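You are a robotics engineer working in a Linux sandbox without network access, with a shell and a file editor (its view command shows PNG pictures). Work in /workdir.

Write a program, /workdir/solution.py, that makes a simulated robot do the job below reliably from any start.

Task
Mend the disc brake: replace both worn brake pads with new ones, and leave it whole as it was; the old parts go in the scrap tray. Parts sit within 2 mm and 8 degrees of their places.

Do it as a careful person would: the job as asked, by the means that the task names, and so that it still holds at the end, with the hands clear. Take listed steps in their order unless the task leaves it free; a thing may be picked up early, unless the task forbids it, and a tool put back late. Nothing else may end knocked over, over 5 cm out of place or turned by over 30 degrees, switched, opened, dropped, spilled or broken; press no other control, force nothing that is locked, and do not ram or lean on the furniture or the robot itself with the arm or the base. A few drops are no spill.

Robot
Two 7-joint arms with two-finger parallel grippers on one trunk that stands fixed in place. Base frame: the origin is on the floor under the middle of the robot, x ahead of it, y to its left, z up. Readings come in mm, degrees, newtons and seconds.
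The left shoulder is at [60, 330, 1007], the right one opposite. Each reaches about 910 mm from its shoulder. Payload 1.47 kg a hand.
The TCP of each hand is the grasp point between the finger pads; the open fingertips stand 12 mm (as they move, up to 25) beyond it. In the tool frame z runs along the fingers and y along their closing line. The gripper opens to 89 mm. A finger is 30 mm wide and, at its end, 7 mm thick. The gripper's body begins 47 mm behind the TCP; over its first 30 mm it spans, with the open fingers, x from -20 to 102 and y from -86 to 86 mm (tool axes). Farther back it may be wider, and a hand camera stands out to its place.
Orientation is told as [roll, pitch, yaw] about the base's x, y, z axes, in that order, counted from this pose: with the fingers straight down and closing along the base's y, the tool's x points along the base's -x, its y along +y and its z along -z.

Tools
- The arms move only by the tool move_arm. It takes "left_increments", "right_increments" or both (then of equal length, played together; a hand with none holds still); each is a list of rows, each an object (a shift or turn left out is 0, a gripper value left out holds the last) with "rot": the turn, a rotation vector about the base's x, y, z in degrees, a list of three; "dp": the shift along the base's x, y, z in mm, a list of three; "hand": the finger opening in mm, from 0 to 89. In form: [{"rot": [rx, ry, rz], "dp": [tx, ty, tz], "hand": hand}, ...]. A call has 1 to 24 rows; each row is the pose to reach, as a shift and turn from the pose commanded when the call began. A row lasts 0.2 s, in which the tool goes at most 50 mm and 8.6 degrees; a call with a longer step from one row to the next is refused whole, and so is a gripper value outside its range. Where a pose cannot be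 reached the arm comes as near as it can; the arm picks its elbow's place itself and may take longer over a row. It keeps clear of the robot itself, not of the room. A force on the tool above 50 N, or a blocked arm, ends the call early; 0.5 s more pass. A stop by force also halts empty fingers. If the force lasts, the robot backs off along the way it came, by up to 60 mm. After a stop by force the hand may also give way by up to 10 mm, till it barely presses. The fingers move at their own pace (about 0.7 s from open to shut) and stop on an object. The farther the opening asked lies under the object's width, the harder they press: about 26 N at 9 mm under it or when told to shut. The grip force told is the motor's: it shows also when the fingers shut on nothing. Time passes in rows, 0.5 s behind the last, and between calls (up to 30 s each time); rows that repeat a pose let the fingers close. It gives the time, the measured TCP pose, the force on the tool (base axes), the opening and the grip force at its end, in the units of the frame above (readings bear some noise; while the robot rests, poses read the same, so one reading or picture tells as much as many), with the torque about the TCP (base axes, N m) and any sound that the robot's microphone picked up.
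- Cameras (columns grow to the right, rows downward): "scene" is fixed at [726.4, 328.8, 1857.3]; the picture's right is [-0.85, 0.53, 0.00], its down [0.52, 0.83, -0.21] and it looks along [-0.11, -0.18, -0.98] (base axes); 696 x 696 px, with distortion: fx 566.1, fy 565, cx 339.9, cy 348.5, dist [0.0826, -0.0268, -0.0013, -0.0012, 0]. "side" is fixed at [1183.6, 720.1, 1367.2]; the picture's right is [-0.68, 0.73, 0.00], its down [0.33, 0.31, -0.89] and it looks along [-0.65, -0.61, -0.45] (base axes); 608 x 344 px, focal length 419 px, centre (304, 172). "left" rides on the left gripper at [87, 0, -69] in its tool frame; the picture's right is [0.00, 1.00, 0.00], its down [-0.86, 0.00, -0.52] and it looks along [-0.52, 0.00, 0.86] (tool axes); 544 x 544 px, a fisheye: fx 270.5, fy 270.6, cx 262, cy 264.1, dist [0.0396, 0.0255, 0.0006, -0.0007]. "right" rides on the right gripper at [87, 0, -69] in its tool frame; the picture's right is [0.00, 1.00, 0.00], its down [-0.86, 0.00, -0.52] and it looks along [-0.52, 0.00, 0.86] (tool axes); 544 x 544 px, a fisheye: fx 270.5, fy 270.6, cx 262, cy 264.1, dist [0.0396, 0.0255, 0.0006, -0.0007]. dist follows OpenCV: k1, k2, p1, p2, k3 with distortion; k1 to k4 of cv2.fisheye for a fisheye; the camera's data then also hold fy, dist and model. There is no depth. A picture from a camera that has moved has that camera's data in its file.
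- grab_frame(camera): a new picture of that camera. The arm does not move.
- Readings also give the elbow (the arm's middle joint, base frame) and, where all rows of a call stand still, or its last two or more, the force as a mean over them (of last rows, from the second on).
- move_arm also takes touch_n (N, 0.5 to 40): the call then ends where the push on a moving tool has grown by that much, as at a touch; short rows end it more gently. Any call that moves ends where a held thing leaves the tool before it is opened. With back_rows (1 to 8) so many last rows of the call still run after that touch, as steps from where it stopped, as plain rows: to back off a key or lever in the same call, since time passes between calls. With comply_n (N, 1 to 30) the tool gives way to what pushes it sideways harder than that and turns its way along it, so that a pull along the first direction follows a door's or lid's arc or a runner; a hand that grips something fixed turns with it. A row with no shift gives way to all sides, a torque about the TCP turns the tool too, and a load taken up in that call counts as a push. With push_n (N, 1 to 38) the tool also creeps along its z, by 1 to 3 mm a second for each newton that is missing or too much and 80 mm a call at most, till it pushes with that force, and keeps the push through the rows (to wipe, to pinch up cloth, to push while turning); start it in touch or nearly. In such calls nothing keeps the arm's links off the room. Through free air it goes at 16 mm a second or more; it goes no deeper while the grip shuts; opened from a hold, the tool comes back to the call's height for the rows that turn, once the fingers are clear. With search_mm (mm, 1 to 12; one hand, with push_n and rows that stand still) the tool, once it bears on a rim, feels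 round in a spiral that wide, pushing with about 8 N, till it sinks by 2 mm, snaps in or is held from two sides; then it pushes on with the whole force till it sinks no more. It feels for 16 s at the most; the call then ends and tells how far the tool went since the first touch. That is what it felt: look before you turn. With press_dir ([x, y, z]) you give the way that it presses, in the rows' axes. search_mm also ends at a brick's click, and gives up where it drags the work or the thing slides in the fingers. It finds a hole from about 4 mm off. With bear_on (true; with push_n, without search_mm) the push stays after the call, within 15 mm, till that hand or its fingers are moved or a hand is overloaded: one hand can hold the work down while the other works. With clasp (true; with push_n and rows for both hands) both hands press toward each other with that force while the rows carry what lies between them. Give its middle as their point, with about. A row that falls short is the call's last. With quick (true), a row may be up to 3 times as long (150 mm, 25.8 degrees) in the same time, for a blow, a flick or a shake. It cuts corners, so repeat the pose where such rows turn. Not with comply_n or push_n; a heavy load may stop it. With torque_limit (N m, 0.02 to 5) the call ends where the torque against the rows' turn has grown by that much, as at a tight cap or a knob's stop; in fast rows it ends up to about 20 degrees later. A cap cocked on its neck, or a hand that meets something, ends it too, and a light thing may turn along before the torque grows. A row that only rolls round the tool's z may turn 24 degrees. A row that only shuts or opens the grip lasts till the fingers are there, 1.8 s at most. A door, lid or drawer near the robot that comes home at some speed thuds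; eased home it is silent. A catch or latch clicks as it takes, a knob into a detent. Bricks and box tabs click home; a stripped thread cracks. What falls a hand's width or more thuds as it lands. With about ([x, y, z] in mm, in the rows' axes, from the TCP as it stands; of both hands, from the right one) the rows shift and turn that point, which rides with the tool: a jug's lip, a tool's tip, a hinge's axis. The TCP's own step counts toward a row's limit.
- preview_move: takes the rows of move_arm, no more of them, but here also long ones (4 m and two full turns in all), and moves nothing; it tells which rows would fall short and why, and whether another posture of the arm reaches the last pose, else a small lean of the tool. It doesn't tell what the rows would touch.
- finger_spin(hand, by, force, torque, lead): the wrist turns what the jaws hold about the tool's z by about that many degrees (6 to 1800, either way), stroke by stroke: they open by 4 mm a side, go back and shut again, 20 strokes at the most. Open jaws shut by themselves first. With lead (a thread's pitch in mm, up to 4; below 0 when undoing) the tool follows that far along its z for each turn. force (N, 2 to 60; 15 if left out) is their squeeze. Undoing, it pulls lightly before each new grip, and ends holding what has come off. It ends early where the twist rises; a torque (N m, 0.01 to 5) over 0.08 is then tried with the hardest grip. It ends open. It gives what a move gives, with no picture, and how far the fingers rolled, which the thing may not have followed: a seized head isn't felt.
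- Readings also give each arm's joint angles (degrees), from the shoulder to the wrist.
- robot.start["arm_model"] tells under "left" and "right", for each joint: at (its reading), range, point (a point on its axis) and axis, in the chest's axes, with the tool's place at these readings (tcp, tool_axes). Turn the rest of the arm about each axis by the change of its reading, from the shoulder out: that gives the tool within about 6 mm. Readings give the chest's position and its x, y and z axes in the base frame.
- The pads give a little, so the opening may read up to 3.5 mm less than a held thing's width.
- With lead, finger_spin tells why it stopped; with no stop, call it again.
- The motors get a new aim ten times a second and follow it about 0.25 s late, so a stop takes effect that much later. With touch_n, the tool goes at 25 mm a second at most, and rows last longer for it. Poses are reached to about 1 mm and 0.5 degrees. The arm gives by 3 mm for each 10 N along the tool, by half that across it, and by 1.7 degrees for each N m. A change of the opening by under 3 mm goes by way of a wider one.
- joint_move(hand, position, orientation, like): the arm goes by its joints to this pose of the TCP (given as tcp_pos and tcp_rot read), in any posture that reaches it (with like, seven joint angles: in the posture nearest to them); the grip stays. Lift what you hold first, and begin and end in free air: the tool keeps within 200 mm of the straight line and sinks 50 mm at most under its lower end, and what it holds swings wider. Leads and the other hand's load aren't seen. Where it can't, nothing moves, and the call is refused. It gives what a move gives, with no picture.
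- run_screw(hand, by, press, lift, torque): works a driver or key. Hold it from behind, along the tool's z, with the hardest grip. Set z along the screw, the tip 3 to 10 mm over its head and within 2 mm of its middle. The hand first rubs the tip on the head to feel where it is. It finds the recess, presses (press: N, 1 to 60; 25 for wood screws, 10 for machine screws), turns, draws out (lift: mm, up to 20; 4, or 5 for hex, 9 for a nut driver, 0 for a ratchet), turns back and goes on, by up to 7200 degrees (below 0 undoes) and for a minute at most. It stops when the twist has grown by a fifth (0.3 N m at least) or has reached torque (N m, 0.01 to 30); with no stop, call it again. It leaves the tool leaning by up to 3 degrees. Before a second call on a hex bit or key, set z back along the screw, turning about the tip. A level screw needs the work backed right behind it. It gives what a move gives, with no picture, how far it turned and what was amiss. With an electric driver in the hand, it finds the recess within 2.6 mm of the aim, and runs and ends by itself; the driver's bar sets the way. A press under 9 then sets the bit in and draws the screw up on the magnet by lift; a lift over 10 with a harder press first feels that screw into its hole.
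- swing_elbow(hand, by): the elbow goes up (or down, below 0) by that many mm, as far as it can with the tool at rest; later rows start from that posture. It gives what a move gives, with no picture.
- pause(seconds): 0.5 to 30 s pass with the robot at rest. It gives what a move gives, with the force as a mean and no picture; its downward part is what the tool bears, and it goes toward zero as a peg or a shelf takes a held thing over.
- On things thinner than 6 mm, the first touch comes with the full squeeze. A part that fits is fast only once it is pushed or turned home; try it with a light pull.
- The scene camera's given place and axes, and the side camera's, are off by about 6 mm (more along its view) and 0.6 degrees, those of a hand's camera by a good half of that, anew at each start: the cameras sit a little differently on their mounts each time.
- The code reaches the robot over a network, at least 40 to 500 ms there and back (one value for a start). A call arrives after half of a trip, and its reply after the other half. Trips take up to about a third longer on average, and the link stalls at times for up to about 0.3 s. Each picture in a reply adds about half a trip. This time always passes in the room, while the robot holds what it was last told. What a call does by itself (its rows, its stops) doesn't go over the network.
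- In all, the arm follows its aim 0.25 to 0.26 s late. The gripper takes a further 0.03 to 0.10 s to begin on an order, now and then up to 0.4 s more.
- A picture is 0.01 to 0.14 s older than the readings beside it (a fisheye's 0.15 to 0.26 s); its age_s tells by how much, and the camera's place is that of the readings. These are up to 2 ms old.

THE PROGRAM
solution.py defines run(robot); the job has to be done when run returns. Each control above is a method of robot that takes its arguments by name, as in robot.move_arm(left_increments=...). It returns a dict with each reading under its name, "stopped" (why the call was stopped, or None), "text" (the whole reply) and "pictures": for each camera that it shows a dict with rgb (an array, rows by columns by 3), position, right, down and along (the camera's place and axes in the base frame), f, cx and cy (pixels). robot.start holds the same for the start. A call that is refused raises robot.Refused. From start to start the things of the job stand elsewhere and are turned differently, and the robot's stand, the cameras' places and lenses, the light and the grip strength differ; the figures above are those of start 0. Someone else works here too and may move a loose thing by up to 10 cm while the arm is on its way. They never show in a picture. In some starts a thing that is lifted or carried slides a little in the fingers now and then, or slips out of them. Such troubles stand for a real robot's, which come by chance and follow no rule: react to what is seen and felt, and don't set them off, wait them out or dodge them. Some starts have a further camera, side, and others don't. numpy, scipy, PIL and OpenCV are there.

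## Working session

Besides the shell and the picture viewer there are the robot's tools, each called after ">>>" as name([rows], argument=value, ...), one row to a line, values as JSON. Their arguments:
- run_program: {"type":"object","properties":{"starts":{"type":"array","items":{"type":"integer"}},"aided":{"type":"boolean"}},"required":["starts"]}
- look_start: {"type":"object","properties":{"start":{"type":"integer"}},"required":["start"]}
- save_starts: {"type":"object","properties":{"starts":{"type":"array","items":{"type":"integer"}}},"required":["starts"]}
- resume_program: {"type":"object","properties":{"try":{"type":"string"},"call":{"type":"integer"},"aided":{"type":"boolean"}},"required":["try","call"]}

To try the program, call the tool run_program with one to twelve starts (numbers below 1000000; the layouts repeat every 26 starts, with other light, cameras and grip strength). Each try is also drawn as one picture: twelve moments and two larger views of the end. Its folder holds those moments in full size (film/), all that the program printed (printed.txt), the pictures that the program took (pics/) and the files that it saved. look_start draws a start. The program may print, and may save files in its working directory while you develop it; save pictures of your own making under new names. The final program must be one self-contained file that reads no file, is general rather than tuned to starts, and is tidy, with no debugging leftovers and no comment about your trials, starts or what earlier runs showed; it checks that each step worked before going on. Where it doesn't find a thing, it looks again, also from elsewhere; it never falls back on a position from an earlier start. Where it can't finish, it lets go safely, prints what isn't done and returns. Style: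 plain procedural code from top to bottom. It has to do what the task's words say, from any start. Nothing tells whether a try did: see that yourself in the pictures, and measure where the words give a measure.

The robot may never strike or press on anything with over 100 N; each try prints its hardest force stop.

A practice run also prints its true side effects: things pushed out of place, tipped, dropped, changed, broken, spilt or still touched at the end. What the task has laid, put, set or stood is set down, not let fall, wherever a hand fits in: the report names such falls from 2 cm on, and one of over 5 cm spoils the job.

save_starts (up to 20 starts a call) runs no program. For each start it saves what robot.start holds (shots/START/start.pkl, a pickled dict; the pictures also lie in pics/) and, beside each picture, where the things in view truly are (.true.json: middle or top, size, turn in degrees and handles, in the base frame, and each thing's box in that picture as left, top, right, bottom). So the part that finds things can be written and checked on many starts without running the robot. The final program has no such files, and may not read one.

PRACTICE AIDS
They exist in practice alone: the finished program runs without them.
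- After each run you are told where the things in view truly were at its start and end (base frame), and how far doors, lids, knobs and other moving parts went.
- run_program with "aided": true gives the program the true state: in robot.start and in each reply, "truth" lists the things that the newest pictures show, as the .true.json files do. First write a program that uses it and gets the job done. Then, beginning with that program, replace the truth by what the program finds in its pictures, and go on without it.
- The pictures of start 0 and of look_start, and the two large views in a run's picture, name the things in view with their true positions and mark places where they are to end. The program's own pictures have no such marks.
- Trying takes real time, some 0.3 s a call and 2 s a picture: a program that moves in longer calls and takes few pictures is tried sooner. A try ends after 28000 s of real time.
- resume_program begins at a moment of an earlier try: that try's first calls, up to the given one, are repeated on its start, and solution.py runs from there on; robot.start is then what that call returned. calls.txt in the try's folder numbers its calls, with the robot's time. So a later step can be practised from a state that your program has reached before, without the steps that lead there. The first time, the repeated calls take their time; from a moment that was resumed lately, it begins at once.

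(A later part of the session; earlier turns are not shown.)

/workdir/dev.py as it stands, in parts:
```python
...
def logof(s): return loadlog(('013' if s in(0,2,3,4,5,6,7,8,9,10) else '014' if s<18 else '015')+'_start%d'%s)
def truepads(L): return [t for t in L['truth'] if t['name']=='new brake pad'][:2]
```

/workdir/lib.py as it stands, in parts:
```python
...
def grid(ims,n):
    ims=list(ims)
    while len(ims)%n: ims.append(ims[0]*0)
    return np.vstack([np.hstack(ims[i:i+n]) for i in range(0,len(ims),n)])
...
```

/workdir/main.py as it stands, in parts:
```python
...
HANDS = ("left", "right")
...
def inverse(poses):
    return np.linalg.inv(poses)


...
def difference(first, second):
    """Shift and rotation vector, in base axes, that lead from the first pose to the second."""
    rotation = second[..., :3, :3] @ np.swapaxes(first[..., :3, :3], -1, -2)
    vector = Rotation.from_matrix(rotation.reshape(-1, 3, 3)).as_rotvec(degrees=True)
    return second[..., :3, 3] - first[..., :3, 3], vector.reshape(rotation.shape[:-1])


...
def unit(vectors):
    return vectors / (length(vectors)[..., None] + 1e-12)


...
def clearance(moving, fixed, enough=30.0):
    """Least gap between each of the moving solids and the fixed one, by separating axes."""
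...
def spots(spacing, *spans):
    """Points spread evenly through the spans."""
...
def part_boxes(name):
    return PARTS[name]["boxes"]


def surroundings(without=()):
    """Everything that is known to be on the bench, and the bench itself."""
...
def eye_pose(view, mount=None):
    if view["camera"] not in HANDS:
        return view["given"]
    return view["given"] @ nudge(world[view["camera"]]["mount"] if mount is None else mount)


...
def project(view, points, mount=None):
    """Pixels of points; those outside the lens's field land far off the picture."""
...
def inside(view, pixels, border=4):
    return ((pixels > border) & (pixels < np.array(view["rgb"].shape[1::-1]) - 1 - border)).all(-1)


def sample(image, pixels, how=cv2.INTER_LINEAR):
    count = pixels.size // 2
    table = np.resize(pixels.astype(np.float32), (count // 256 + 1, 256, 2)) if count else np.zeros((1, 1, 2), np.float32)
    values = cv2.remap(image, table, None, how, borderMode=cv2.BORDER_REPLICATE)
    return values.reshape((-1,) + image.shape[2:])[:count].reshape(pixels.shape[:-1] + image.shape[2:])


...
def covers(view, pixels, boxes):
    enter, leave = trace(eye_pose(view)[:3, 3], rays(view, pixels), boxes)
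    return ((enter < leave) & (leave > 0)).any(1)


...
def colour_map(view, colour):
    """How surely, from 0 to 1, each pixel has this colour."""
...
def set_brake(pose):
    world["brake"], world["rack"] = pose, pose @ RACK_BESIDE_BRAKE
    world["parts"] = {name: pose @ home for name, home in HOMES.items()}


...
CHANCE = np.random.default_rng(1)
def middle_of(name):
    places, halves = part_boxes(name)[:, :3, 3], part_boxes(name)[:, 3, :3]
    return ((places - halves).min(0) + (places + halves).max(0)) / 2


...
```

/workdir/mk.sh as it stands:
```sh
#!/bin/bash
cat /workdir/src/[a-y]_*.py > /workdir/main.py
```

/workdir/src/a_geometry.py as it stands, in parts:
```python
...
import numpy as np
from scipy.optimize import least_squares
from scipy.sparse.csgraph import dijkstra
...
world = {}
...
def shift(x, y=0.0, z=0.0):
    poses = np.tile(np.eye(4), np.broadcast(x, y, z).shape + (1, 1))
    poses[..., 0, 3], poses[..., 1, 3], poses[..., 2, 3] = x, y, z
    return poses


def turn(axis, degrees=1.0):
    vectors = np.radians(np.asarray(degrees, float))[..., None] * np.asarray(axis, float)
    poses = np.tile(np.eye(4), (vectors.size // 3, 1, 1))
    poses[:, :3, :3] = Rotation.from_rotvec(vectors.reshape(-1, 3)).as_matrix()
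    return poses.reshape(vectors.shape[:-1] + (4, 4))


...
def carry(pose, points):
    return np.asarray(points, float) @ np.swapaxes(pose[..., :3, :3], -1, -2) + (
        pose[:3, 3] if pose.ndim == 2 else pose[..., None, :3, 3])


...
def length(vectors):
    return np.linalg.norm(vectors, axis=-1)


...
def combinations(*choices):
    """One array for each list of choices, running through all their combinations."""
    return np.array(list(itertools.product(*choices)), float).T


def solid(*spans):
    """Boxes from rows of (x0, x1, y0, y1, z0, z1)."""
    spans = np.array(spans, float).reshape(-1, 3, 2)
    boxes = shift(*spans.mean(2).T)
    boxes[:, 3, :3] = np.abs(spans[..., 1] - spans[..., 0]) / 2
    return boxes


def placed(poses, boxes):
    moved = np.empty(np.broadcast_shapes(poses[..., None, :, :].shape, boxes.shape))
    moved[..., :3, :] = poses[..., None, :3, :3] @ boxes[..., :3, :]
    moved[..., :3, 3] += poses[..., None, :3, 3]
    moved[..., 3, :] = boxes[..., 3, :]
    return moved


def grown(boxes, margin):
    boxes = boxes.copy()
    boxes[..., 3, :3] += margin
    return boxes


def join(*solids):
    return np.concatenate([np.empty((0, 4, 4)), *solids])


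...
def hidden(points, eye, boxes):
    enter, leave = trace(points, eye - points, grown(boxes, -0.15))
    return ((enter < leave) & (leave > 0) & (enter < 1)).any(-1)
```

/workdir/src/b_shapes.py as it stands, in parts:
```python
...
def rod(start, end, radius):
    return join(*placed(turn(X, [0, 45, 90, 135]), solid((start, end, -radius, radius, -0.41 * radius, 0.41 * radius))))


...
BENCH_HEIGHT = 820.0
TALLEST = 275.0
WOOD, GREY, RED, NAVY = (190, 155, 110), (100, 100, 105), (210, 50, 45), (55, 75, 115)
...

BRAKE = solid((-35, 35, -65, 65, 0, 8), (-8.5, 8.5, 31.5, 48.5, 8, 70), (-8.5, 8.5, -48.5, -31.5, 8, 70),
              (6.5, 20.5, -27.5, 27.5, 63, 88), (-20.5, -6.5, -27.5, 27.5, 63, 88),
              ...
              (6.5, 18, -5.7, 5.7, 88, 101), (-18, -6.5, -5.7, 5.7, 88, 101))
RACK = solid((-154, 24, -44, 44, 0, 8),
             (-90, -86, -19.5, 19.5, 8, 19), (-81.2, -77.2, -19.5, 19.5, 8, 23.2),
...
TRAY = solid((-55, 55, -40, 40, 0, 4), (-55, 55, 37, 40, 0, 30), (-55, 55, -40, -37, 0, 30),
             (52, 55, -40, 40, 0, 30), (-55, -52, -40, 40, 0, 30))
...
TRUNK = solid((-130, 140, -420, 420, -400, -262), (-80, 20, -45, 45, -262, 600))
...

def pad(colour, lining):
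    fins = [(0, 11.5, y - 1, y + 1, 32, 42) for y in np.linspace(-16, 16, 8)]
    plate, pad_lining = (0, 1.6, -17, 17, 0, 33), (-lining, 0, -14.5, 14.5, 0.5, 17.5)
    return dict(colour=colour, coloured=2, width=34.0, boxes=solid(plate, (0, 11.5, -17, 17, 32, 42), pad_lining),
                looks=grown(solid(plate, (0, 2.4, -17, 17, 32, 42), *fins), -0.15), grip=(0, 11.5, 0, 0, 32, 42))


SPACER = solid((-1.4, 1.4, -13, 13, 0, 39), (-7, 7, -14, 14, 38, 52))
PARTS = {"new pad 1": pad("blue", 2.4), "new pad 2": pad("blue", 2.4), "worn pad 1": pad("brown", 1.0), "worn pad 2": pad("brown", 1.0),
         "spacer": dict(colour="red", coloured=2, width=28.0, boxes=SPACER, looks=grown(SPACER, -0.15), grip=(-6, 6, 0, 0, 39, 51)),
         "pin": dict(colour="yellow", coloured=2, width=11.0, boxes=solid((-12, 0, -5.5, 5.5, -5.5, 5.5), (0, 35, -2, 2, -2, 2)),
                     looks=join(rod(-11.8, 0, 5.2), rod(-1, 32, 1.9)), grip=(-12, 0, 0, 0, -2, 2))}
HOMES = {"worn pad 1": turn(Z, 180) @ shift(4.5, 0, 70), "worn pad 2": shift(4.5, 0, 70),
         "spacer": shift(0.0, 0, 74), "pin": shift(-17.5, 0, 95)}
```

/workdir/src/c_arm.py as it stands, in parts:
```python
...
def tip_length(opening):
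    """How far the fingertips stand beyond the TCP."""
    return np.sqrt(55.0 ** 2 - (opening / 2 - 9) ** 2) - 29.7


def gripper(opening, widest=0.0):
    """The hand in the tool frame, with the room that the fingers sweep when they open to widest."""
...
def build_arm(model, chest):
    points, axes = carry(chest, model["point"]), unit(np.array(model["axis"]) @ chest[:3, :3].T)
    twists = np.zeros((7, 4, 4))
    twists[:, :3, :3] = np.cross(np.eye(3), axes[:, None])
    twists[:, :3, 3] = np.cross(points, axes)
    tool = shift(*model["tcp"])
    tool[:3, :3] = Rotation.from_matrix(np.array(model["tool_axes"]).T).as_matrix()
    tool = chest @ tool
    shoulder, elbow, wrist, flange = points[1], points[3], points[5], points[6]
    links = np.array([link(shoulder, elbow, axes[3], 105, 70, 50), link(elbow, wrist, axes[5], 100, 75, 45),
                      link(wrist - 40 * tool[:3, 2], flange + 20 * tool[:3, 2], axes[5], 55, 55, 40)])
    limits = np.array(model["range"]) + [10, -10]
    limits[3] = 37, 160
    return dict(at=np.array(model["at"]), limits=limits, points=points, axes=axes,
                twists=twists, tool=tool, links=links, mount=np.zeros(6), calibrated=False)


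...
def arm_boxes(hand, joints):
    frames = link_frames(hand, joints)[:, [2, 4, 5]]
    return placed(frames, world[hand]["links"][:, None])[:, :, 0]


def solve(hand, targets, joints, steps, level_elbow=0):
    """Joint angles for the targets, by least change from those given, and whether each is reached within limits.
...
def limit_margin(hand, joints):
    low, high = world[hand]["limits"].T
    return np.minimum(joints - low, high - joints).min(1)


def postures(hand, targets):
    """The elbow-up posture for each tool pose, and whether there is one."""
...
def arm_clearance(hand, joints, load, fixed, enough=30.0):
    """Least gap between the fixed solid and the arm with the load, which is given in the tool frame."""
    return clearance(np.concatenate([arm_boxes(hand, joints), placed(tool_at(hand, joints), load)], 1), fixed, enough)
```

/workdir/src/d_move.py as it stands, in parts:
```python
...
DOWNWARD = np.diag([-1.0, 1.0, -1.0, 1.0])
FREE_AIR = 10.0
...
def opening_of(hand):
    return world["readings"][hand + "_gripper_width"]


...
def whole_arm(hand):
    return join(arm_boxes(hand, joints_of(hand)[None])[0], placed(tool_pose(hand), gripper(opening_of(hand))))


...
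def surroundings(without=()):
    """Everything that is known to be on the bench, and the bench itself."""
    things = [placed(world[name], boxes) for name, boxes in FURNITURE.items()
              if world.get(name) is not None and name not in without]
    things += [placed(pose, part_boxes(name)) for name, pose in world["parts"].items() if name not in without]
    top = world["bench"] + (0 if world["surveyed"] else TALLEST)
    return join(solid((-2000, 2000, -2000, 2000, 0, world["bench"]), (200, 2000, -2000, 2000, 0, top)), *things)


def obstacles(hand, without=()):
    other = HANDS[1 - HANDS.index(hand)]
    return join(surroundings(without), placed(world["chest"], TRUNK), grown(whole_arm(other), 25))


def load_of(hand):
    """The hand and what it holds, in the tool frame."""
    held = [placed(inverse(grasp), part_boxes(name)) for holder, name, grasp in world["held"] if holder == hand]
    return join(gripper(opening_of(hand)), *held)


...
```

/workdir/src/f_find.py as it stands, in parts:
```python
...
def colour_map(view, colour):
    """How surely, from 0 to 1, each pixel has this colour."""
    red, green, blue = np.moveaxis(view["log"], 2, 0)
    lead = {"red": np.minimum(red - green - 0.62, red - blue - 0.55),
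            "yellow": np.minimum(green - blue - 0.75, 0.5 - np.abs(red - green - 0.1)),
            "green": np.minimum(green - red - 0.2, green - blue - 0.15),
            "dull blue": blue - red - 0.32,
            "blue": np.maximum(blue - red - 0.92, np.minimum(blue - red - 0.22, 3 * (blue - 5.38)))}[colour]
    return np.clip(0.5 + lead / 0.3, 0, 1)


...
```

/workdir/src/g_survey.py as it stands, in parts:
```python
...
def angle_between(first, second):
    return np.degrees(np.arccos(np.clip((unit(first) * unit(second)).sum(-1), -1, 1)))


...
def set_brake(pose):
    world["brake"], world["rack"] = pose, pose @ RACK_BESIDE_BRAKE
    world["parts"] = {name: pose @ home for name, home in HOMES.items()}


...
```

```bash
cd /workdir; python3 - <<'E'
p='src/b_shapes.py';s=open(p).read()
a=s.index('BRAKE = solid(');b=s.index('RACK = solid')
s=s[:a]+'''BRAKE = join(*placed(shift(0.0, np.array([-40, 40])) @ turn(Y, -90), rod(8, 70, 8.5)),
             solid((-35, 35, -65, 65, 0, 8), (6.5, 20.5, -27.5, 27.5, 63, 88), (-20.5, -6.5, -27.5, 27.5, 63, 88),
                   (-9, 9, 17.5, 50, 63, 88), (-9, 9, -50, -17.5, 63, 88),
                   (6.5, 18, -5.7, 5.7, 88, 101), (-18, -6.5, -5.7, 5.7, 88, 101)))
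'''+s[b:]
open(p,'w').write(s)
E
cat >> src/h_parts.py <<'E'


def likely_places(name, views):
    """Points on the bench at which the views agree on the part's colour, the likeliest first."""
    colour, steps = PARTS[name]["colour"], np.arange(-380, 380, 4.0)
    alike = [placed(pose, part_boxes(other)) for other, pose in world["parts"].items()
             if other != name and PARTS[other]["colour"] == colour]
    if colour == "yellow":
        alike.append(placed(world["tray"], TRAY))
    heights = np.array([4.0, 14, 26])
    points = carry(world["brake"], combinations(heights, steps, steps).T[:, [1, 2, 0]]).reshape(3, -1, 3)
    votes, voters = np.zeros((2, 3, len(steps) ** 2))
    for view in views:
        eye, pixels = eye_pose(view)[:3, 3], project(view, points)
        weights = inside(view, pixels) * sample(view["free"], pixels) * 250 / length(points - eye)
        weights *= ~hidden(points[1], eye, surroundings([name]))
        shares = sample(colour_map(view, colour), pixels)
        shares[shares > 0] *= ~covers(view, pixels[shares > 0], grown(join(*alike), 3))
        votes, voters = votes + weights * shares, voters + weights
    blur = (0, PARTS[name]["width"] / 16, PARTS[name]["width"] / 16)
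    votes, voters = (gaussian_filter(values.reshape(3, len(steps), -1), blur).ravel() for values in (votes, voters))
    points, scores, places = points.reshape(-1, 3), votes / (voters + 0.3), []
    scores -= length(points - world["rack"][:3, 3]) / 3000
    while scores.max() > 0.08 and len(places) < 5:
        places.append(points[scores.argmax()]);world.setdefault('dbg2',[]).append(scores.max())
        scores[length((points - places[-1])[:, :2]) < 34] = 0
    return places
E
sed -i 's/^from scipy.optimize import least_squares/from scipy.ndimage import gaussian_filter\nfrom scipy.optimize import least_squares/' src/a_geometry.py
./mk.sh; cat > t11.py <<'E'
from dev import *
import sys,time
for s in map(int,sys.argv[1:]):
    L=logof(s);t0=time.time();M.world['dbg2']=[]
    pl=M.likely_places('new pad 1',L['over']+L['cal']);T=np.array([t['centre'] for t in truepads(L)])
    print(s,[(f"{sc:.2f}",(p-T[M.length(T-p).argmin()]).round(0).tolist()) for p,sc in zip(pl,M.world['dbg2'])],'%.1f'%(time.time()-t0))
E
export OMP_NUM_THREADS=1; python3 t11.py $(seq 0 12) > o0 & python3 t11.py $(seq 13 25) > o1; wait; cat o0 o1 | sed 's/np.float64//g;s/\.0//g'
```

```text
0 [('0.86', [-2, 1, -1]), ('0.43', [5, 6, -9]), ('0.25', [18, 29, -11]), ('0.22', [-7, -26, 13]), ('0.18', [34, -3, -11])] 0.7
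1 [('0.82', [-4, -0, -11]), ('0.64', [8, 3, -8]), ('0.28', [-12, -25, 14]), ('0.21', [28, 12, 11]), ('0.14', [-36, -12, -11])] 0.6
2 [('0.74', [-1, 2, -1]), ('0.56', [-5, -5, -4]), ('0.28', [11, -30, -11]), ('0.16', [-33, -10, 11]), ('09', [35, 2, -11])] 0.6
3 [('0.79', [-1, -5, -3]), ('0.78', [-2, 1, -7]), ('0.25', [3, 31, 19]), ('0.13', [26, -19, 15])] 0.6
4 [('0.72', [-0, -1, -3]), ('0.64', [11, -1, -2]), ('0.23', [-32, 13, 19])] 0.6
5 [('0.80', [-1, -0, -1]), ('0.77', [-1, -0, -3]), ('0.21', [31, 12, -11]), ('0.18', [-33, -12, 19]), ('0.12', [-13, 32, 11])] 0.6
6 [('0.81', [-2, 1, -9]), ('0.79', [-2, 2, -3]), ('0.17', [-34, -10, 19]), ('0.14', [34, 1, 13]), ('0.13', [-58, 178, 7])] 0.6
7 [('0.78', [-1, 1, -3]), ('0.70', [-8, 2, 3]), ('0.22', [11, -31, 19]), ('0.14', [20, 22, -7]), ('0.12', [119, 17, -3])] 0.6
8 [('0.71', [2, 1, -9]), ('0.61', [0, 0, -3]), ('0.21', [-30, 13, -9]), ('0.15', [-18, -27, 13]), ('0.12', [12, -32, 19])] 0.6
9 [('0.80', [-5, 2, -9]), ('0.77', [3, 1, -3]), ('0.23', [15, -31, 19]), ('0.21', [27, -10, 13])] 0.6
10 [('0.86', [-0, -1, -1]), ('0.76', [-0, -2, -3]), ('0.21', [34, 4, -11]), ('0.13', [14, -33, -11]), ('0.11', [-14, 30, 11])] 0.6
11 [('0.82', [-3, -2, -9]), ('0.77', [-4, 4, 3]), ('0.12', [17, 26, -9]), ('09', [-16, -28, -7]), ('08', [29, -14, 13])] 0.6
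12 [('0.77', [2, -1, -2]), ('0.66', [5, -3, -2]), ('0.30', [-7, -35, 20]), ('0.28', [-34, -1, 20])] 0.6
13 [('0.79', [1, 3, -7]), ('0.77', [-1, -0, -3]), ('0.22', [19, -28, 19]), ('0.19', [-31, 110, 3]), ('0.19', [-19, -26, 15])] 0.7
14 [('0.76', [9, 1, 3]), ('0.71', [0, 1, -7]), ('0.21', [-12, -31, 15])] 0.6
15 [('0.81', [-2, 1, -3]), ('0.71', [3, 1, -3]), ('0.31', [-17, -27, 19]), ('0.18', [-34, 13, 19]), ('09', [30, -11, -3])] 0.6
16 [('0.84', [2, -2, -1]), ('0.71', [-1, 3, -3]), ('0.20', [3, -33, 19]), ('0.14', [-29, -17, 19]), ('0.13', [-18, 26, -11])] 0.6
17 [('0.87', [-1, 2, -0]), ('0.80', [-1, -0, -2]), ('0.23', [19, -28, 20]), ('0.16', [31, -10, -10]), ('0.15', [19, 30, -10])] 0.6
18 [('0.73', [-2, -3, -6]), ('0.53', [5, 11, -3]), ('0.29', [10, 29, 16]), ('0.16', [34, -9, -25]), ('0.14', [33, 31, -25])] 0.6
19 [('0.76', [1, -5, -3]), ('0.64', [-4, 5, -3]), ('0.19', [-24, -23, 19]), ('0.16', [-31, -17, 19]), ('0.10', [12, 27, -3])] 0.6
20 [('0.83', [2, 1, -10]), ('0.76', [1, 4, -2]), ('0.31', [-19, -24, 20]), ('0.14', [30, 21, -10]), ('0.11', [14, -31, 12])] 0.6
21 [('0.76', [3, -2, -3]), ('0.73', [0, -1, -3]), ('0.26', [-28, 19, 19]), ('0.22', [-17, 26, 19])] 0.6
22 [('0.80', [2, 5, -9]), ('0.66', [1, -0, -3]), ('0.31', [-4, -29, 13]), ('0.23', [-24, 25, 19])] 0.6
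23 [('0.84', [-0, 2, -9]), ('0.83', [2, 3, -9]), ('0.18', [-30, 19, 13]), ('0.16', [-26, -17, 13]), ('0.12', [26, -77, 13])] 0.7
24 [('0.76', [2, 1, -3]), ('0.64', [-1, 1, -3]), ('0.21', [-32, 7, 19]), ('0.21', [-32, -13, 19]), ('0.13', [-4, -36, 19])] 0.7
25 [('0.65', [-8, -10, -2]), ('0.63', [6, -2, 3]), ('0.18', [38, -14, -19])] 0.6
```

```bash
cd /workdir; ls runs/009_start6/pics/*.png runs/008_start6/pics/*.png | tr '\n' ' '; python3 - <<'E'
import cv2,glob,numpy as np
from lib import grid
fs=sorted(glob.glob('runs/009_start6/pics/*right.png'))+sorted(glob.glob('runs/008_start6/pics/*right.png'))
fs=[f for f in fs if '000_' not in f][:15]
ims=[]
for f in fs:
    im=cv2.resize(cv2.imread(f)[110:400,120:410],(330,330),interpolation=cv2.INTER_CUBIC);cv2.putText(im,f[5:8]+f[-14:-10],(3,15),0,.5,(255,255,255));ims.append(im)
cv2.imwrite('v/a.png',grid(ims,5))
E
```

```text
runs/008_start6/pics/000_left.png runs/008_start6/pics/000_right.png runs/008_start6/pics/000_scene.png runs/008_start6/pics/000_side.png runs/008_start6/pics/008_right.png runs/008_start6/pics/013_right.png runs/008_start6/pics/015_right.png runs/008_start6/pics/017_right.png runs/008_start6/pics/020_right.png runs/008_start6/pics/022_right.png runs/008_start6/pics/024_right.png runs/008_start6/pics/026_right.png runs/008_start6/pics/029_right.png runs/008_start6/pics/031_right.png runs/008_start6/pics/037_right.png runs/008_start6/pics/042_right.png runs/008_start6/pics/047_right.png runs/008_start6/pics/052_right.png runs/008_start6/pics/056_right.png runs/008_start6/pics/061_right.png runs/008_start6/pics/064_right.png runs/008_start6/pics/068_right.png runs/008_start6/pics/071_right.png runs/008_start6/pics/085_right.png runs/008_start6/pics/088_right.png runs/008_start6/pics/091_right.png runs/008_start6/pics/095_right.png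 runs/009_start6/pics/110_right.png runs/009_start6/pics/116_right.png runs/009_start6/pics/121_right.png runs/009_start6/pics/129_right.png runs/009_start6/pics/141_right.png runs/009_start6/pics/146_right.png runs/009_start6/pics/151_right.png runs/009_start6/pics/155_right.png runs/009_start6/pics/160_right.png runs/009_start6/pics/164_right.png runs/009_start6/pics/169_right.png runs/009_start6/pics/173_right.png runs/009_start6/pics/178_right.png runs/009_start6/pics/182_right.png runs/009_start6/pics/187_right.png runs/009_start6/pics/191_right.png runs/009_start6/pics/196_right.png runs/009_start6/pics/200_right.png runs/009_start6/pics/205_right.png runs/009_start6/pics/209_right.png 
```

View /workdir/v/a.png

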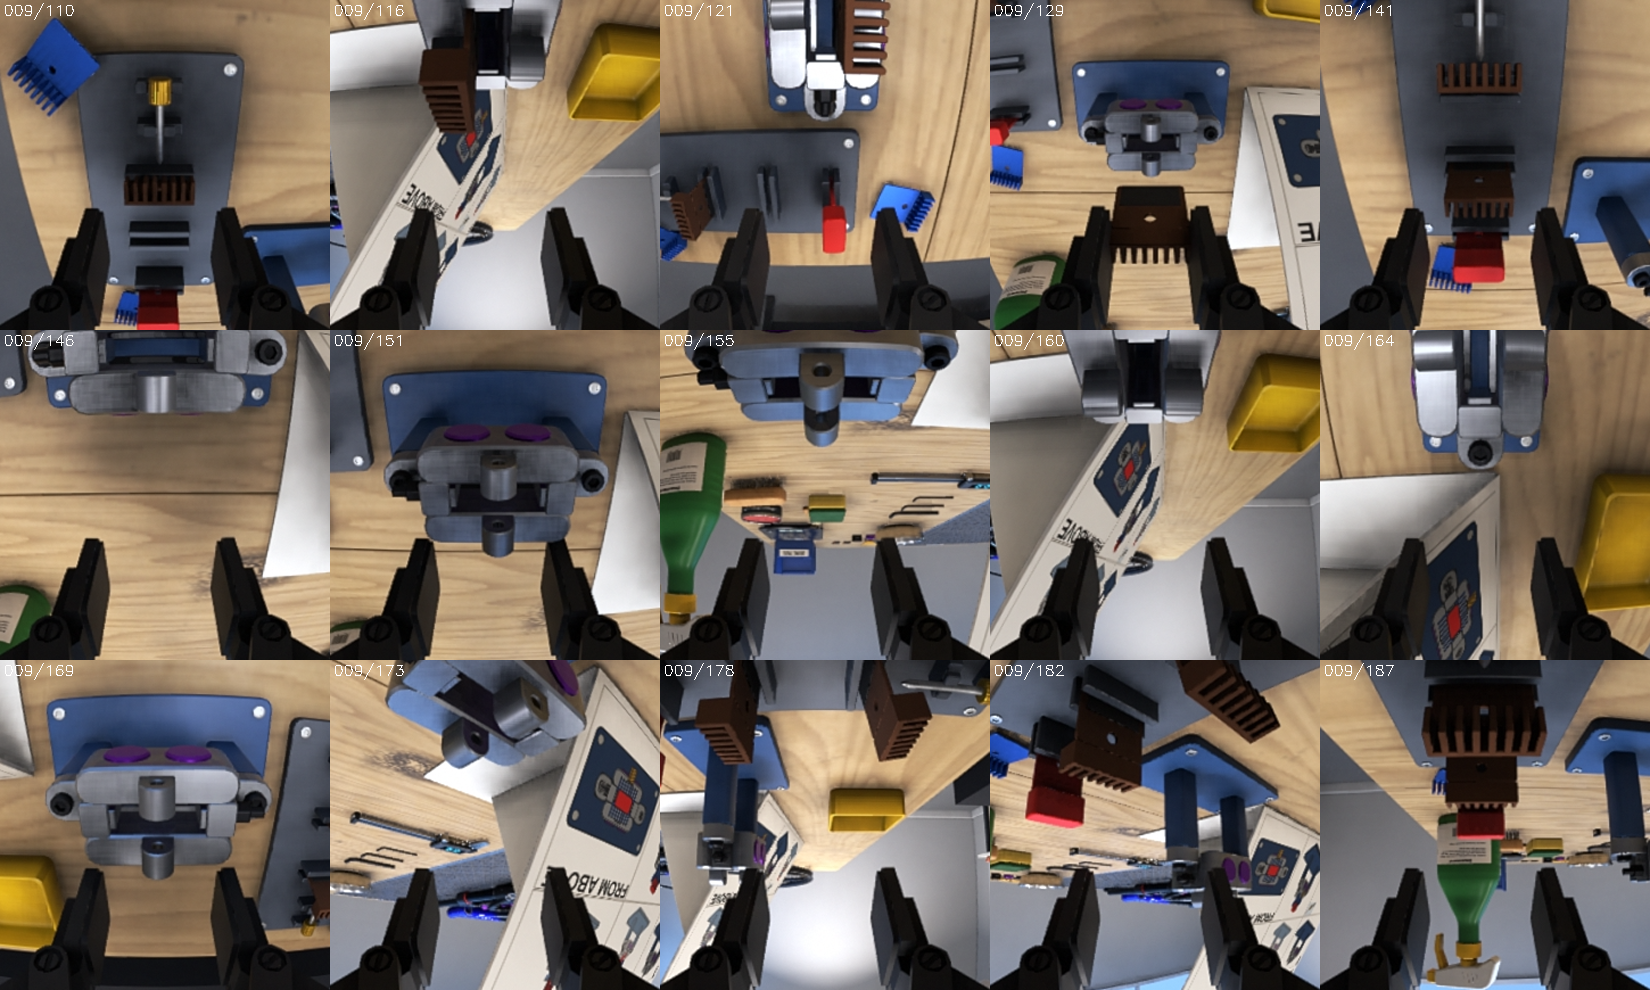

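```bash
cd /workdir; cat > t12.py <<'E'
from dev import *
S={k:[] for k in('worn','spacer','pin','wood','tray')}
for s in range(0,26):
    L=logof(s);W=M.world;M.set_brake(W['brake']);B=W['brake']
    pts=dict(worn=np.r_[M.spots(2,(5,6.4,-15,15,112,112)),M.spots(2,(-6.4,-5,-15,15,112,112)),M.spots(2,(7,15,17,17,103,111)),M.spots(2,(7,15,-17,-17,103,111)),M.spots(2,(-15,-7,17,17,103,111)),M.spots(2,(-15,-7,-17,-17,103,111))],
      spacer=np.r_[M.spots(2,(-5,5,-12,12,126,126)),M.spots(2,(7,7,-12,12,115,124)),M.spots(2,(-7,-7,-12,12,115,124))],pin=M.spots(1,(-28,-20,-2,2,100.3,100.3)),
      wood=M.spots(10,(50,160,-200,50,0,0)))
    sur=M.surroundings()
    for v in L['cal']:
        for k,p in pts.items():
            P=M.carry(B,p); px=M.project(v,P); ok=M.inside(v,px)&(M.sample(v['free'],px)>0)&~M.hidden(P,M.eye_pose(v)[:3,3],M.grown(sur,-0.3))
            S[k].append(M.sample(v['log'],px[ok]))
for k,a in S.items():
    if not a: continue
    a=np.concatenate(a); r,g,b=a.T; q=[2,10,25,50,75,90,98]
    print(k,len(a));print('  r-g',np.percentile(r-g,q));print('  g-b',np.percentile(g-b,q));print('  r  ',np.percentile(r,q))
E
OMP_NUM_THREADS=1 python3 t12.py
```

```text
worn 4601
  r-g [0.1  0.17 0.36 0.47 0.52 0.67 1.15]
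  g-b [0.02 0.09 0.22 0.35 0.42 0.47 0.56]
  r   [3.66 3.82 3.94 4.12 4.45 4.92 5.18]
spacer 12701
  r-g [0.35 0.57 0.84 1.1  1.29 1.4  1.49]
  g-b [-0.1  -0.03  0.05  0.12  0.19  0.26  0.35]
  r   [4.25 4.46 4.69 5.29 5.5  5.56 5.57]
pin 3375
  r-g [0.06 0.11 0.16 0.22 0.27 0.32 0.36]
  g-b [0.25 0.41 0.52 0.73 0.92 1.06 1.23]
  r   [4.53 4.76 4.96 5.19 5.37 5.47 5.55]
wood 24077
  r-g [-0.3   0.12  0.16  0.19  0.21  0.23  0.26]
  g-b [-0.42  0.24  0.29  0.33  0.36  0.39  0.43]
  r   [3.98 5.04 5.19 5.32 5.4  5.48 5.57]
```

```bash
cd /workdir; python3 - <<'E'
p='src/b_shapes.py';s=open(p).read()
a=s.index('\n\n\ndef pad(colour')
s=s[:a].rstrip()+'''


def pad(colour, lining):
    fins = [(0, 11.5, y - 1, y + 1, 32, 42) for y in np.linspace(-16, 16, 8)]
    plate = (0, 1.6, -17, 17, 0, 33)
    return dict(kind="pad", colour=colour, coloured=2, width=34.0, grip=(0, 11.5, 0, 0, 32, 42), lead=(0, 0, 0), rests=(-95, 73),
                boxes=solid(plate, (0, 11.5, -17, 17, 32, 42), (-lining, 0, -14.5, 14.5, 0.5, 17.5)),
                looks=grown(solid(plate, (0, 2.4, -17, 17, 32, 42), *fins), -0.15))


# For each part: the first few of its boxes have its colour; grip is the face that the fingers take, lead the point
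# that goes in first, rests the leans about y at which it lies still, and looks the shape whose edges are fitted.
SPACER = solid((-1.4, 1.4, -13, 13, 0, 39), (-7, 7, -14, 14, 38, 52))
PARTS = {"first new pad": pad("blue", 2.4), "second new pad": pad("blue", 2.4),
         "first worn pad": pad("brown", 1.0), "second worn pad": pad("brown", 1.0),
         "spacer": dict(kind="spacer", colour="red", coloured=2, width=28.0, grip=(-6, 6, 0, 0, 39, 51), lead=(0, 0, 0),
                        rests=(-82, 82), boxes=SPACER, looks=grown(SPACER, -0.15)),
         "pin": dict(kind="pin", colour="yellow", coloured=1, width=11.0, grip=(-12, 0, 0, 0, -2, 2), lead=(33, 0, 0),
                     rests=(6,), boxes=solid((-12, 0, -5.5, 5.5, -5.2, 5.2), (0, 35, -2, 2, -2, 2)),
                     looks=join(rod(-11.8, 0, 5.2), rod(-1, 32, 1.9)))}
NEW_PADS, WORN_PADS = list(PARTS)[:2], list(PARTS)[2:4]

# For each fixture and kind of part: the seated poses, the way out of them, and the steps in which to feel for the opening.
EITHER_WAY = turn(Z, [0, 180])
SEATS = {("brake", "pad"): (EITHER_WAY @ shift(4.5, 0, 70), 45 * Z, (0.55 * X, 0.6 * Y)),
         ("brake", "spacer"): (EITHER_WAY @ shift(0, 0, 74), 42 * Z, (0.5 * X, 0.6 * Y)),
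         ("brake", "pin"): (shift([-17.5], 0, 95), -40 * X, (0.6 * Z, 0.6 * Y)),
         ("rack", "pad"): (join(*[shift(x, 0, 8) @ EITHER_WAY @ shift(0.4) for x in (-83.6, -39.6)]), 20 * Z, (0.45 * X, 0 * Y)),
         ("rack", "spacer"): (shift(4.8, 0, 8) @ EITHER_WAY, 24 * Z, (0.45 * X, 0 * Y)),
         ("rack", "pin"): (shift([-133], 0, 21.3), 10 * Z, (0 * X, 0.7 * Y))}
'''
open(p,'w').write(s)
p='src/g_survey.py';s=open(p).read()
s=s.replace('''    world["parts"] = {name: pose @ home for name, home in HOMES.items()}
''','''    world["parts"].update(zip(WORN_PADS, pose @ SEATS["brake", "pad"][0]))
    world["parts"].update({name: pose @ SEATS["brake", name][0][0] for name in ("spacer", "pin")})
''')
open(p,'w').write(s)
p='src/d_move.py';s=open(p).read()
s=s.replace('''    top = world["bench"] + (0 if world["surveyed"] else TALLEST)
    return join(solid((-2000, 2000, -2000, 2000, 0, world["bench"]), (200, 2000, -2000, 2000, 0, top)), *things)


def obstacles(hand, without=()):
    other = HANDS[1 - HANDS.index(hand)]
    return join(surroundings(without), placed(world["chest"], TRUNK), grown(whole_arm(other), 25))
''','''    return join(solid((-2000, 2000, -2000, 2000, 0, world["bench"])), *things)


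def no_go(without=()):
    """What a travelling arm keeps clear of: the known things, the trunk, and the layer in which unknown things may lie."""
    layer = solid((200, 2000, -2000, 2000, 0, world["bench"] + (CLUTTER if world["surveyed"] else TALLEST)))
    return join(surroundings(without), placed(world["chest"], TRUNK), layer)


def other_hand(hand):
    return HANDS[1 - HANDS.index(hand)]


def obstacles(hand):
    return join(no_go(), grown(whole_arm(other_hand(hand)), 25))
''')
s=s.replace('''    held = [placed(inverse(grasp), part_boxes(name)) for holder, name, grasp in world["held"] if holder == hand]
    return join(gripper(opening_of(hand)), *held)''','''    name = world[hand]["holds"]
    return join(gripper(opening_of(hand)), placed(inverse(world[hand]["grasp"]), part_boxes(name)) if name else join())''')
open(p,'w').write(s)
p='src/c_arm.py';s=open(p).read()
s=s.replace('calibrated=False)','calibrated=False, holds=None)')
open(p,'w').write(s)
p='src/b_shapes.py';s=open(p).read()
s=s.replace('TALLEST = 275.0','TALLEST, CLUTTER = 275.0, 32.0')
open(p,'w').write(s)
p='src/f_find.py';s=open(p).read()
s=s.replace('''"yellow": np.minimum(green - blue - 0.75, 0.5 - np.abs(red - green - 0.1)),''','''"brown": np.minimum(2 * (0.26 - np.abs(red - green - 0.59)), 5.0 - red),
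            "yellow": np.minimum(green - blue - 0.62, 0.4 - np.abs(red - green - 0.15)),
            "wood": np.minimum(3 * (0.16 - np.abs(red - green - 0.2)), 2 * (0.22 - np.abs(green - blue - 0.35))),''')
open(p,'w').write(s)
E
cat > src/i_plan.py <<'E'


# ---------------------------------------------------------------- planning grasps and seats

FINGER_GAP = 3.5
ESCAPES = np.array([distance * unit(Z + lean * turn(Z, yaw)[:3, 0]) for distance in (15, 25, 40, 60, 85)
                    for lean, yaw in [(0, 0)] + [(0.7, yaw) for yaw in range(0, 360, 45)]])


def make_seat(pose, place, out=8 * Z, steps=None, cost=0.0):
    return dict(pose=pose, place=place, out=out, steps=steps, cost=cost)


def fixture_seats(name, place):
    poses, out, steps = SEATS[place, PARTS[name]["kind"]]
    axes = world[place][:3, :3]
    return [make_seat(world[place] @ pose, place, axes @ out, np.array(steps) @ axes.T) for pose in poses]


def seat_of(name):
    """Where the part is: in a seat of a fixture, though maybe not home, or loose."""
    pose = world["parts"][name]
    for seat in fixture_seats(name, "brake") + fixture_seats(name, "rack"):
        offset, twist = difference(seat["pose"], pose)
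        rise = offset @ unit(seat["out"])
        if length(offset - rise * unit(seat["out"])) < 5 and rise < 0.8 * length(seat["out"]) and length(twist) < 15:
            return dict(seat, pose=pose, rise=rise)
    return make_seat(pose, "bench")


def lying(name, spot, lean, yaw):
    """The part's poses with its lowest corner over the spot's level."""
    poses = turn(Z, yaw) @ turn(Y, lean) @ shift(*-middle_of(name))
    boxes = placed(poses, part_boxes(name))
    lowest = (boxes[..., 2, 3] - (np.abs(boxes[..., 2, :3]) * boxes[..., 3, :3]).sum(-1)).min(-1)
    return spot @ shift(0.0, 0.0, -lowest) @ poses


def tray_seats(name):
    """Ways to lay the part in the tray; the flatter it lies when let go, the better."""
    x, y, lean, yaw = combinations((-26, 0, 26), (-11, 0, 11), (-90, -75, -60, -45, -25, 25, 45, 60, 73), range(0, 360, 45))
    poses = lying(name, world["tray"] @ shift(x, y, 4.0), lean, yaw)
    walls = join(placed(world["tray"], TRAY[1:]), surroundings([name, "tray"])[1:])
    gaps = clearance(placed(poses, part_boxes(name)), walls, 6)
    costs = 8 * np.cos(np.radians(lean)) ** 3 + 4 / np.maximum(gaps, 0.1) + 2 * (x == 0)
    return [make_seat(pose, "tray", cost=cost) for pose, cost in zip(poses[gaps > 2], costs[gaps > 2])]


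def bench_seats(name):
    """Ways to lay the part down on bare bench near the rack."""
    places = carry(world["rack"], combinations(range(-150, 151, 30), range(-30, 211, 30), [0]).T)
    ground = places[:, None] + spots(12, (-42, 42, -42, 42, 0, 0))
    wood, seen = np.zeros((2,) + ground.shape[:2])
    for view in world["survey"]:
        pixels = project(view, ground)
        shown = inside(view, pixels) * sample(view["free"], pixels) * ~hidden(ground, eye_pose(view)[:3, 3], surroundings())
        wood, seen = wood + shown * sample(colour_map(view, "wood"), pixels), seen + shown
    room = clearance(placed(shift(*places.T), solid((0, 0, 0, 0, 5, 150))), surroundings([name])[1:], 90)
    room *= (wood / (seen + 0.1)).mean(1) > 0.7
    chosen = []
    while room.max() > 40 and len(chosen) < 6:
        chosen.append(places[room.argmax()])
        room[length(places - chosen[-1]) < 50] = 0
    lean, yaw = combinations(PARTS[name]["rests"], range(0, 360, 30))
    return [make_seat(pose, "bench") for place in chosen for pose in lying(name, shift(*place), lean, yaw)]


def free_seats(name, place):
    if place in ("tray", "bench"):
        return tray_seats(name) if place == "tray" else bench_seats(name)
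    in_the_way = [placed(pose, part_boxes(other)) for other, pose in world["parts"].items() if other != name
                  and (PARTS[other]["kind"] == PARTS[name]["kind"] or seat_of(other)["place"] != "brake")]
    return [seat for seat in fixture_seats(name, place) if clearance(
        placed(shift(*np.outer(seat["out"], [0, 0.5, 1])) @ seat["pose"], part_boxes(name)), join(*in_the_way)).min() > 1.5]


def grasp_choices(hand, name):
    """Tool poses in the part's frame, and their costs: for a scant hold, and for a poor sight of what leads."""
    part = PARTS[name]
    face, tip = spots(1, part["grip"]), tip_length(part["width"])
    tilt, flip, bite, aside = combinations(range(-180, 180, 15), (0, 180), (2.4, 4, 6, 8, 10.5, 13), (-10, -7, -3.5, 0, 3.5, 7, 10))
    grasps = shift(*face.mean(0)) @ turn(Y, tilt) @ shift(aside, 0.0, tip - bite) @ turn(Z, flip) @ DOWNWARD
    local = carry(inverse(grasps), face)
    cover = ((np.abs(local[..., 0]) < np.where(local[..., 2] < tip - 2.5, 15, 12.5)) & (local[..., 2] < tip)).mean(1)
    eyes = carry(grasps, world[hand]["lens"][None])[:, 0]
    sight = angle_between(face.mean(0) - eyes, part["lead"] - eyes)
    costs = 6 * (1 - cover) + np.maximum(8 - sight, 0) / 3 + np.abs(aside) / 25 + np.maximum(8 - bite, 0) / 10
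    return grasps[cover > 0.5], costs[cover > 0.5]


def hand_room(name, tools, fixed):
    """The gap round the hand that opens and shuts on the part; its body counts as bulkier than it is."""
    width = PARTS[name]["width"]
    boxes = gripper(width, width + 2 * FINGER_GAP)
    boxes[8:] = grown(boxes[8:], 3)
    return clearance(placed(tools, boxes), fixed, 5)


def holding_costs(hand, name, seats, grasps):
    """For each seat and grasp, the cost of holding the part there and drawing it out; infinite if that can't be done."""
    fixed, costs = surroundings([name]), np.full((len(seats), len(grasps)), np.inf)
    poses, outs = (np.array([seat[key] for seat in seats]).reshape(shape) for key, shape in (("pose", (-1, 4, 4)), ("out", (-1, 3))))
    s, g = np.nonzero(poses[:, 2, :3] @ grasps[:, :3, 2].T < -0.35)
    gaps = np.full(len(s), np.inf)
    for share in (0, 1, 0.5, 0.2):
        tools = shift(*share * outs[s].T) @ poses[s] @ grasps[g]
        gaps = np.minimum(gaps, np.concatenate([hand_room(name, some, fixed) for some in np.array_split(tools, len(s) // 1000 + 1)]))
        s, g, gaps = s[gaps > 0.3], g[gaps > 0.3], gaps[gaps > 0.3]
    for some in np.array_split(np.arange(len(s)), len(s) // 1000 + 1) if len(s) else ():
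        tools = poses[s[some]] @ grasps[g[some]]
        joints, reached = postures(hand, tools)
        reached &= solve(hand, shift(*(outs[s[some]] + ESCAPES[0]).T) @ tools, joints, 5)[1]
        arm_gaps = clearance(arm_boxes(hand, joints), no_go([name]), 40)
        cost = (3 / (gaps[some] + 0.3) + 20 / np.maximum(arm_gaps, 1) + (angle_between(tools[:, :3, 2], -Z) / 45) ** 2
                + 8 / (np.maximum(limit_margin(hand, joints), 0) + 4))
        costs[s[some], g[some]] = np.where(reached & (arm_gaps > FREE_AIR + 4), cost, np.inf)
    return costs


def way_out(hand, name, seat, grasp):
    """The tool's poses from the seat to free air, and the posture at their end; None if there is no such way."""
    fixed, held = surroundings([name]), placed(inverse(grasp), part_boxes(name))
    start = shift(*seat["out"]) @ seat["pose"] @ grasp
    ends = shift(*ESCAPES.T) @ start
    joints, free = solve(hand, ends, np.repeat(postures(hand, start[None])[0], len(ends), 0), 8)
    load = join(gripper(PARTS[name]["width"], PARTS[name]["width"] + 2 * FINGER_GAP), held)
    free &= arm_clearance(hand, joints, load, no_go([name])) > FREE_AIR + 3
    least = min(clearance(placed(start[None], held), fixed)[0], 1) - 0.5
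    for share in (0.1, 0.25, 0.45, 0.7):
        tools = shift(*share * ESCAPES.T) @ start
        free &= (hand_room(name, tools, fixed) > 1) & (clearance(placed(tools, held), fixed) > least)
    if not free.any():
        return None
    return dict(hand=hand, seat=seat, grasp=grasp, poses=[seat["pose"] @ grasp, start, ends[free.argmax()]], joints=joints[free.argmax()])


def best_transfer(hand, name, seats, whim=0.0):
    """The way by which to take the part (None if it is held), the way by which to put it in a seat, and the cost."""
    held = world[hand]["holds"] == name
    if held:
        grasps, costs = world[hand]["grasp"][None], np.zeros(1)
    else:
        grasps, costs = grasp_choices(hand, name)
        costs = costs + holding_costs(hand, name, [seat_of(name)], grasps)[0] + whim * CHANCE.random(len(costs))
        usable = np.argsort(costs)[:min(np.isfinite(costs).sum(), 20000 // (len(seats) + 1))]
        grasps, costs = grasps[usable], costs[usable]
    table = holding_costs(hand, name, seats, grasps) + costs
    table += (np.array([seat["cost"] for seat in seats]) + whim * CHANCE.random(len(seats)))[:, None]
    for _ in range(40):
        if not np.isfinite(table).any():
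            break
        s, g = np.unravel_index(table.argmin(), table.shape)
        taking = None if held else way_out(hand, name, seat_of(name), grasps[g])
        putting = way_out(hand, name, seats[s], grasps[g])
        if putting and (held or taking):
            return taking, putting, table[s, g]
        table[s if held or taking else slice(None), g] = np.inf
    return None


def with_onward_costs(name, seats, goals):
    """Those of the seats from which one of the goals can be reached, each with that cost added."""
    onward = np.full(len(seats), np.inf)
    for hand in HANDS:
        grasps, costs = grasp_choices(hand, name)
        costs = costs + (holding_costs(hand, name, goals, grasps) + [[goal["cost"]] for goal in goals]).min(0)
        usable = np.argsort(costs)[:min(np.isfinite(costs).sum(), 150)]
        table = holding_costs(hand, name, seats, grasps[usable]) + costs[usable] + 3 * (hand != world["hand"])
        onward = np.minimum(onward, table.min(1, initial=np.inf))
    return [dict(seat, cost=seat["cost"] + cost) for seat, cost in zip(seats, onward) if np.isfinite(cost)]
E
cat >> dev.py <<'E'
def fullworld(s):
    L=logof(s);W=M.world;W['parts']={};rack=W['rack'];M.set_brake(W['brake']);W['rack']=rack
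    R={**pickle.load(open('/workdir/p0.pkl','rb')),**pickle.load(open('/workdir/p1.pkl','rb'))}
    for i,n in enumerate(M.NEW_PADS): W['parts'][n]=R[s,i]
    for h in M.HANDS: W[h]['holds']=None
    W['hand']=L['cal'][0]['camera'];W['survey']=L['over'][1:]+L['cal']
    return L
def gdesc(name,G):
    face=M.spots(1,M.PARTS[name]['grip']).mean(0); c=M.carry(M.inverse(G),face)
    return 'th%d%s bite%.1f as%.0f'%(round(np.degrees(np.arctan2(-G[0,2],-G[2,2]))),'f' if G[1,1]<0 else ' ',M.tip_length(M.PARTS[name]['width'])-c[2],c[0])
E
./mk.sh; cat > t13.py <<'E'
from dev import *
import sys,time
def desc(name,r):
    if r is None: return 'NONE'
    t,p,c=r;W=M.world
    g=[M.hand_room(name,w['poses'][0][None],M.surroundings([name]))[0] for w in(t,p)]
    loc=M.inverse(W['brake'])@p['seat']['pose']
    return f"{c:.1f} {gdesc(name,t['grasp'])} gap {g[0]:.1f}/{g[1]:.1f} u{loc[0,3]:.0f} zz{loc[2,2]:.1f} J4 {t['joints'][3]:.0f}/{p['joints'][3]:.0f}"
for s in map(int,sys.argv[1:]):
    L=fullworld(s);W=M.world;h=W['hand'];t0=time.time();print('==',s,h)
    for name,place in [(n,'rack') for n in M.NEW_PADS+['pin','spacer']]+[(n,'tray') for n in M.WORN_PADS]+[(n,'brake') for n in M.NEW_PADS+['spacer','pin']]:
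        seats=M.free_seats(name,place); r=M.best_transfer(h,name,seats); txt=desc(name,r)
        if r is None:
            r=M.best_transfer(M.other_hand(h),name,seats); txt+=' | other '+desc(name,r)
            if place=='rack':
                sp=M.with_onward_costs(name,M.free_seats(name,'bench'),seats); r2=M.best_transfer(h,name,sp); txt+=' | via(%d) '%len(sp)+desc(name,r2)
        if r is not None: W['parts'][name]=r[1]['seat']['pose']
        elif seats: W['parts'][name]=seats[0]['pose']
        if r is not None and place=='tray':
            P=r[1]['seat']['pose'];c=M.carry(P,M.middle_of(name));W['parts'][name]=M.lying(name,M.shift(c[0],c[1],824.),-93,np.degrees(np.arctan2(P[1,1],P[0,1]))-90)
        print('  ',name[:10].ljust(10),place[:4],txt)
    print('   t %.0f'%(time.time()-t0),flush=True)
E
export OMP_NUM_THREADS=1; python3 t13.py 6 0 > o0 & python3 t13.py 3 9 > o1; wait; cat o0 o1
```

```text
== 6 right
   first new  rack NONE | other NONE | via(0) NONE
   second new rack NONE | other NONE | via(0) NONE
   pin        rack 10.4 th0f bite2.4 as10 gap 0.5/0.7 u-133 zz1.0 J4 104/137
   spacer     rack 4.2 th0f bite4.0 as0 gap 3.0/5.0 u5 zz1.0 J4 76/104
   first worn tray 7.3 th0f bite10.5 as-7 gap 5.0/5.0 u-96 zz0.7 J4 74/75
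   second wor tray 5.6 th30f bite8.0 as-0 gap 5.0/3.5 u-114 zz0.5 J4 113/111
   first new  brak 2.5 th0f bite8.0 as0 gap 5.0/5.0 u4 zz1.0 J4 122/75
   second new brak 2.9 th0f bite8.0 as-7 gap 5.0/5.0 u-5 zz1.0 J4 111/83
   spacer     brak 4.2 th0f bite4.0 as0 gap 5.0/3.0 u-0 zz1.0 J4 104/76
   pin        brak 10.4 th0f bite2.4 as10 gap 0.7/0.5 u-18 zz1.0 J4 137/104
   t 5
== 0 right
   first new  rack NONE | other NONE | via(0) NONE
   second new rack NONE | other NONE | via(0) NONE
   pin        rack 10.4 th0f bite2.4 as10 gap 0.5/0.7 u-133 zz1.0 J4 104/137
   spacer     rack 4.2 th0f bite4.0 as0 gap 3.0/5.0 u5 zz1.0 J4 76/104
   first worn tray 6.5 th15f bite10.5 as-7 gap 5.0/3.5 u-89 zz0.5 J4 38/146
   second wor tray 6.6 th15  bite8.0 as-0 gap 5.0/5.0 u-139 zz0.7 J4 100/85
   first new  brak 2.5 th0f bite8.0 as0 gap 5.0/5.0 u5 zz1.0 J4 122/75
   second new brak 2.9 th0f bite8.0 as-7 gap 5.0/5.0 u-5 zz1.0 J4 111/83
   spacer     brak 4.2 th0f bite4.0 as0 gap 5.0/3.0 u0 zz1.0 J4 104/76
   pin        brak 10.4 th0f bite2.4 as10 gap 0.7/0.5 u-18 zz1.0 J4 137/104
   t 5
== 3 left
   first new  rack NONE | other NONE | via(0) NONE
   second new rack NONE | other NONE | via(0) NONE
   pin        rack 10.4 th0  bite2.4 as-10 gap 0.5/0.7 u-133 zz1.0 J4 73/118
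   spacer     rack 4.3 th0f bite4.0 as0 gap 3.0/5.0 u5 zz1.0 J4 41/100
   first worn tray 10.5 th0f bite8.0 as-7 gap 5.0/5.0 u134 zz0.9 J4 39/79
   second wor tray 10.4 th15f bite6.0 as0 gap 5.0/5.0 u84 zz0.9 J4 66/55
   first new  brak 2.6 th0  bite13.0 as0 gap 5.0/5.0 u-4 zz1.0 J4 111/51
   second new brak 2.9 th0f bite10.5 as-7 gap 5.0/5.0 u4 zz1.0 J4 105/40
   spacer     brak 4.3 th0f bite4.0 as0 gap 5.0/3.0 u0 zz1.0 J4 100/41
   pin        brak 10.4 th0  bite2.4 as-10 gap 0.7/0.5 u-18 zz1.0 J4 118/73
   t 5
== 9 right
   first new  rack NONE | other NONE | via(0) NONE
   second new rack NONE | other NONE | via(0) NONE
   pin        rack 10.4 th0f bite2.4 as10 gap 0.5/0.7 u-133 zz1.0 J4 81/119
   spacer     rack 4.8 th-15f bite6.0 as-10 gap 1.9/5.0 u5 zz1.0 J4 67/95
   first worn tray 7.2 th-15  bite8.0 as7 gap 5.0/3.5 u-125 zz0.7 J4 66/94
   second wor tray 6.5 th30f bite8.0 as-7 gap 3.3/1.8 u-126 zz0.5 J4 96/101
   first new  brak 2.7 th0f bite8.0 as0 gap 5.0/5.0 u-4 zz1.0 J4 100/37
   second new brak 3.4 th-15  bite13.0 as7 gap 5.0/5.0 u4 zz1.0 J4 106/66
   spacer     brak 4.8 th-15f bite6.0 as-10 gap 5.0/1.9 u0 zz1.0 J4 95/67
   pin        brak 10.4 th0f bite2.4 as10 gap 0.7/0.5 u-17 zz1.0 J4 119/81
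   t 5
```

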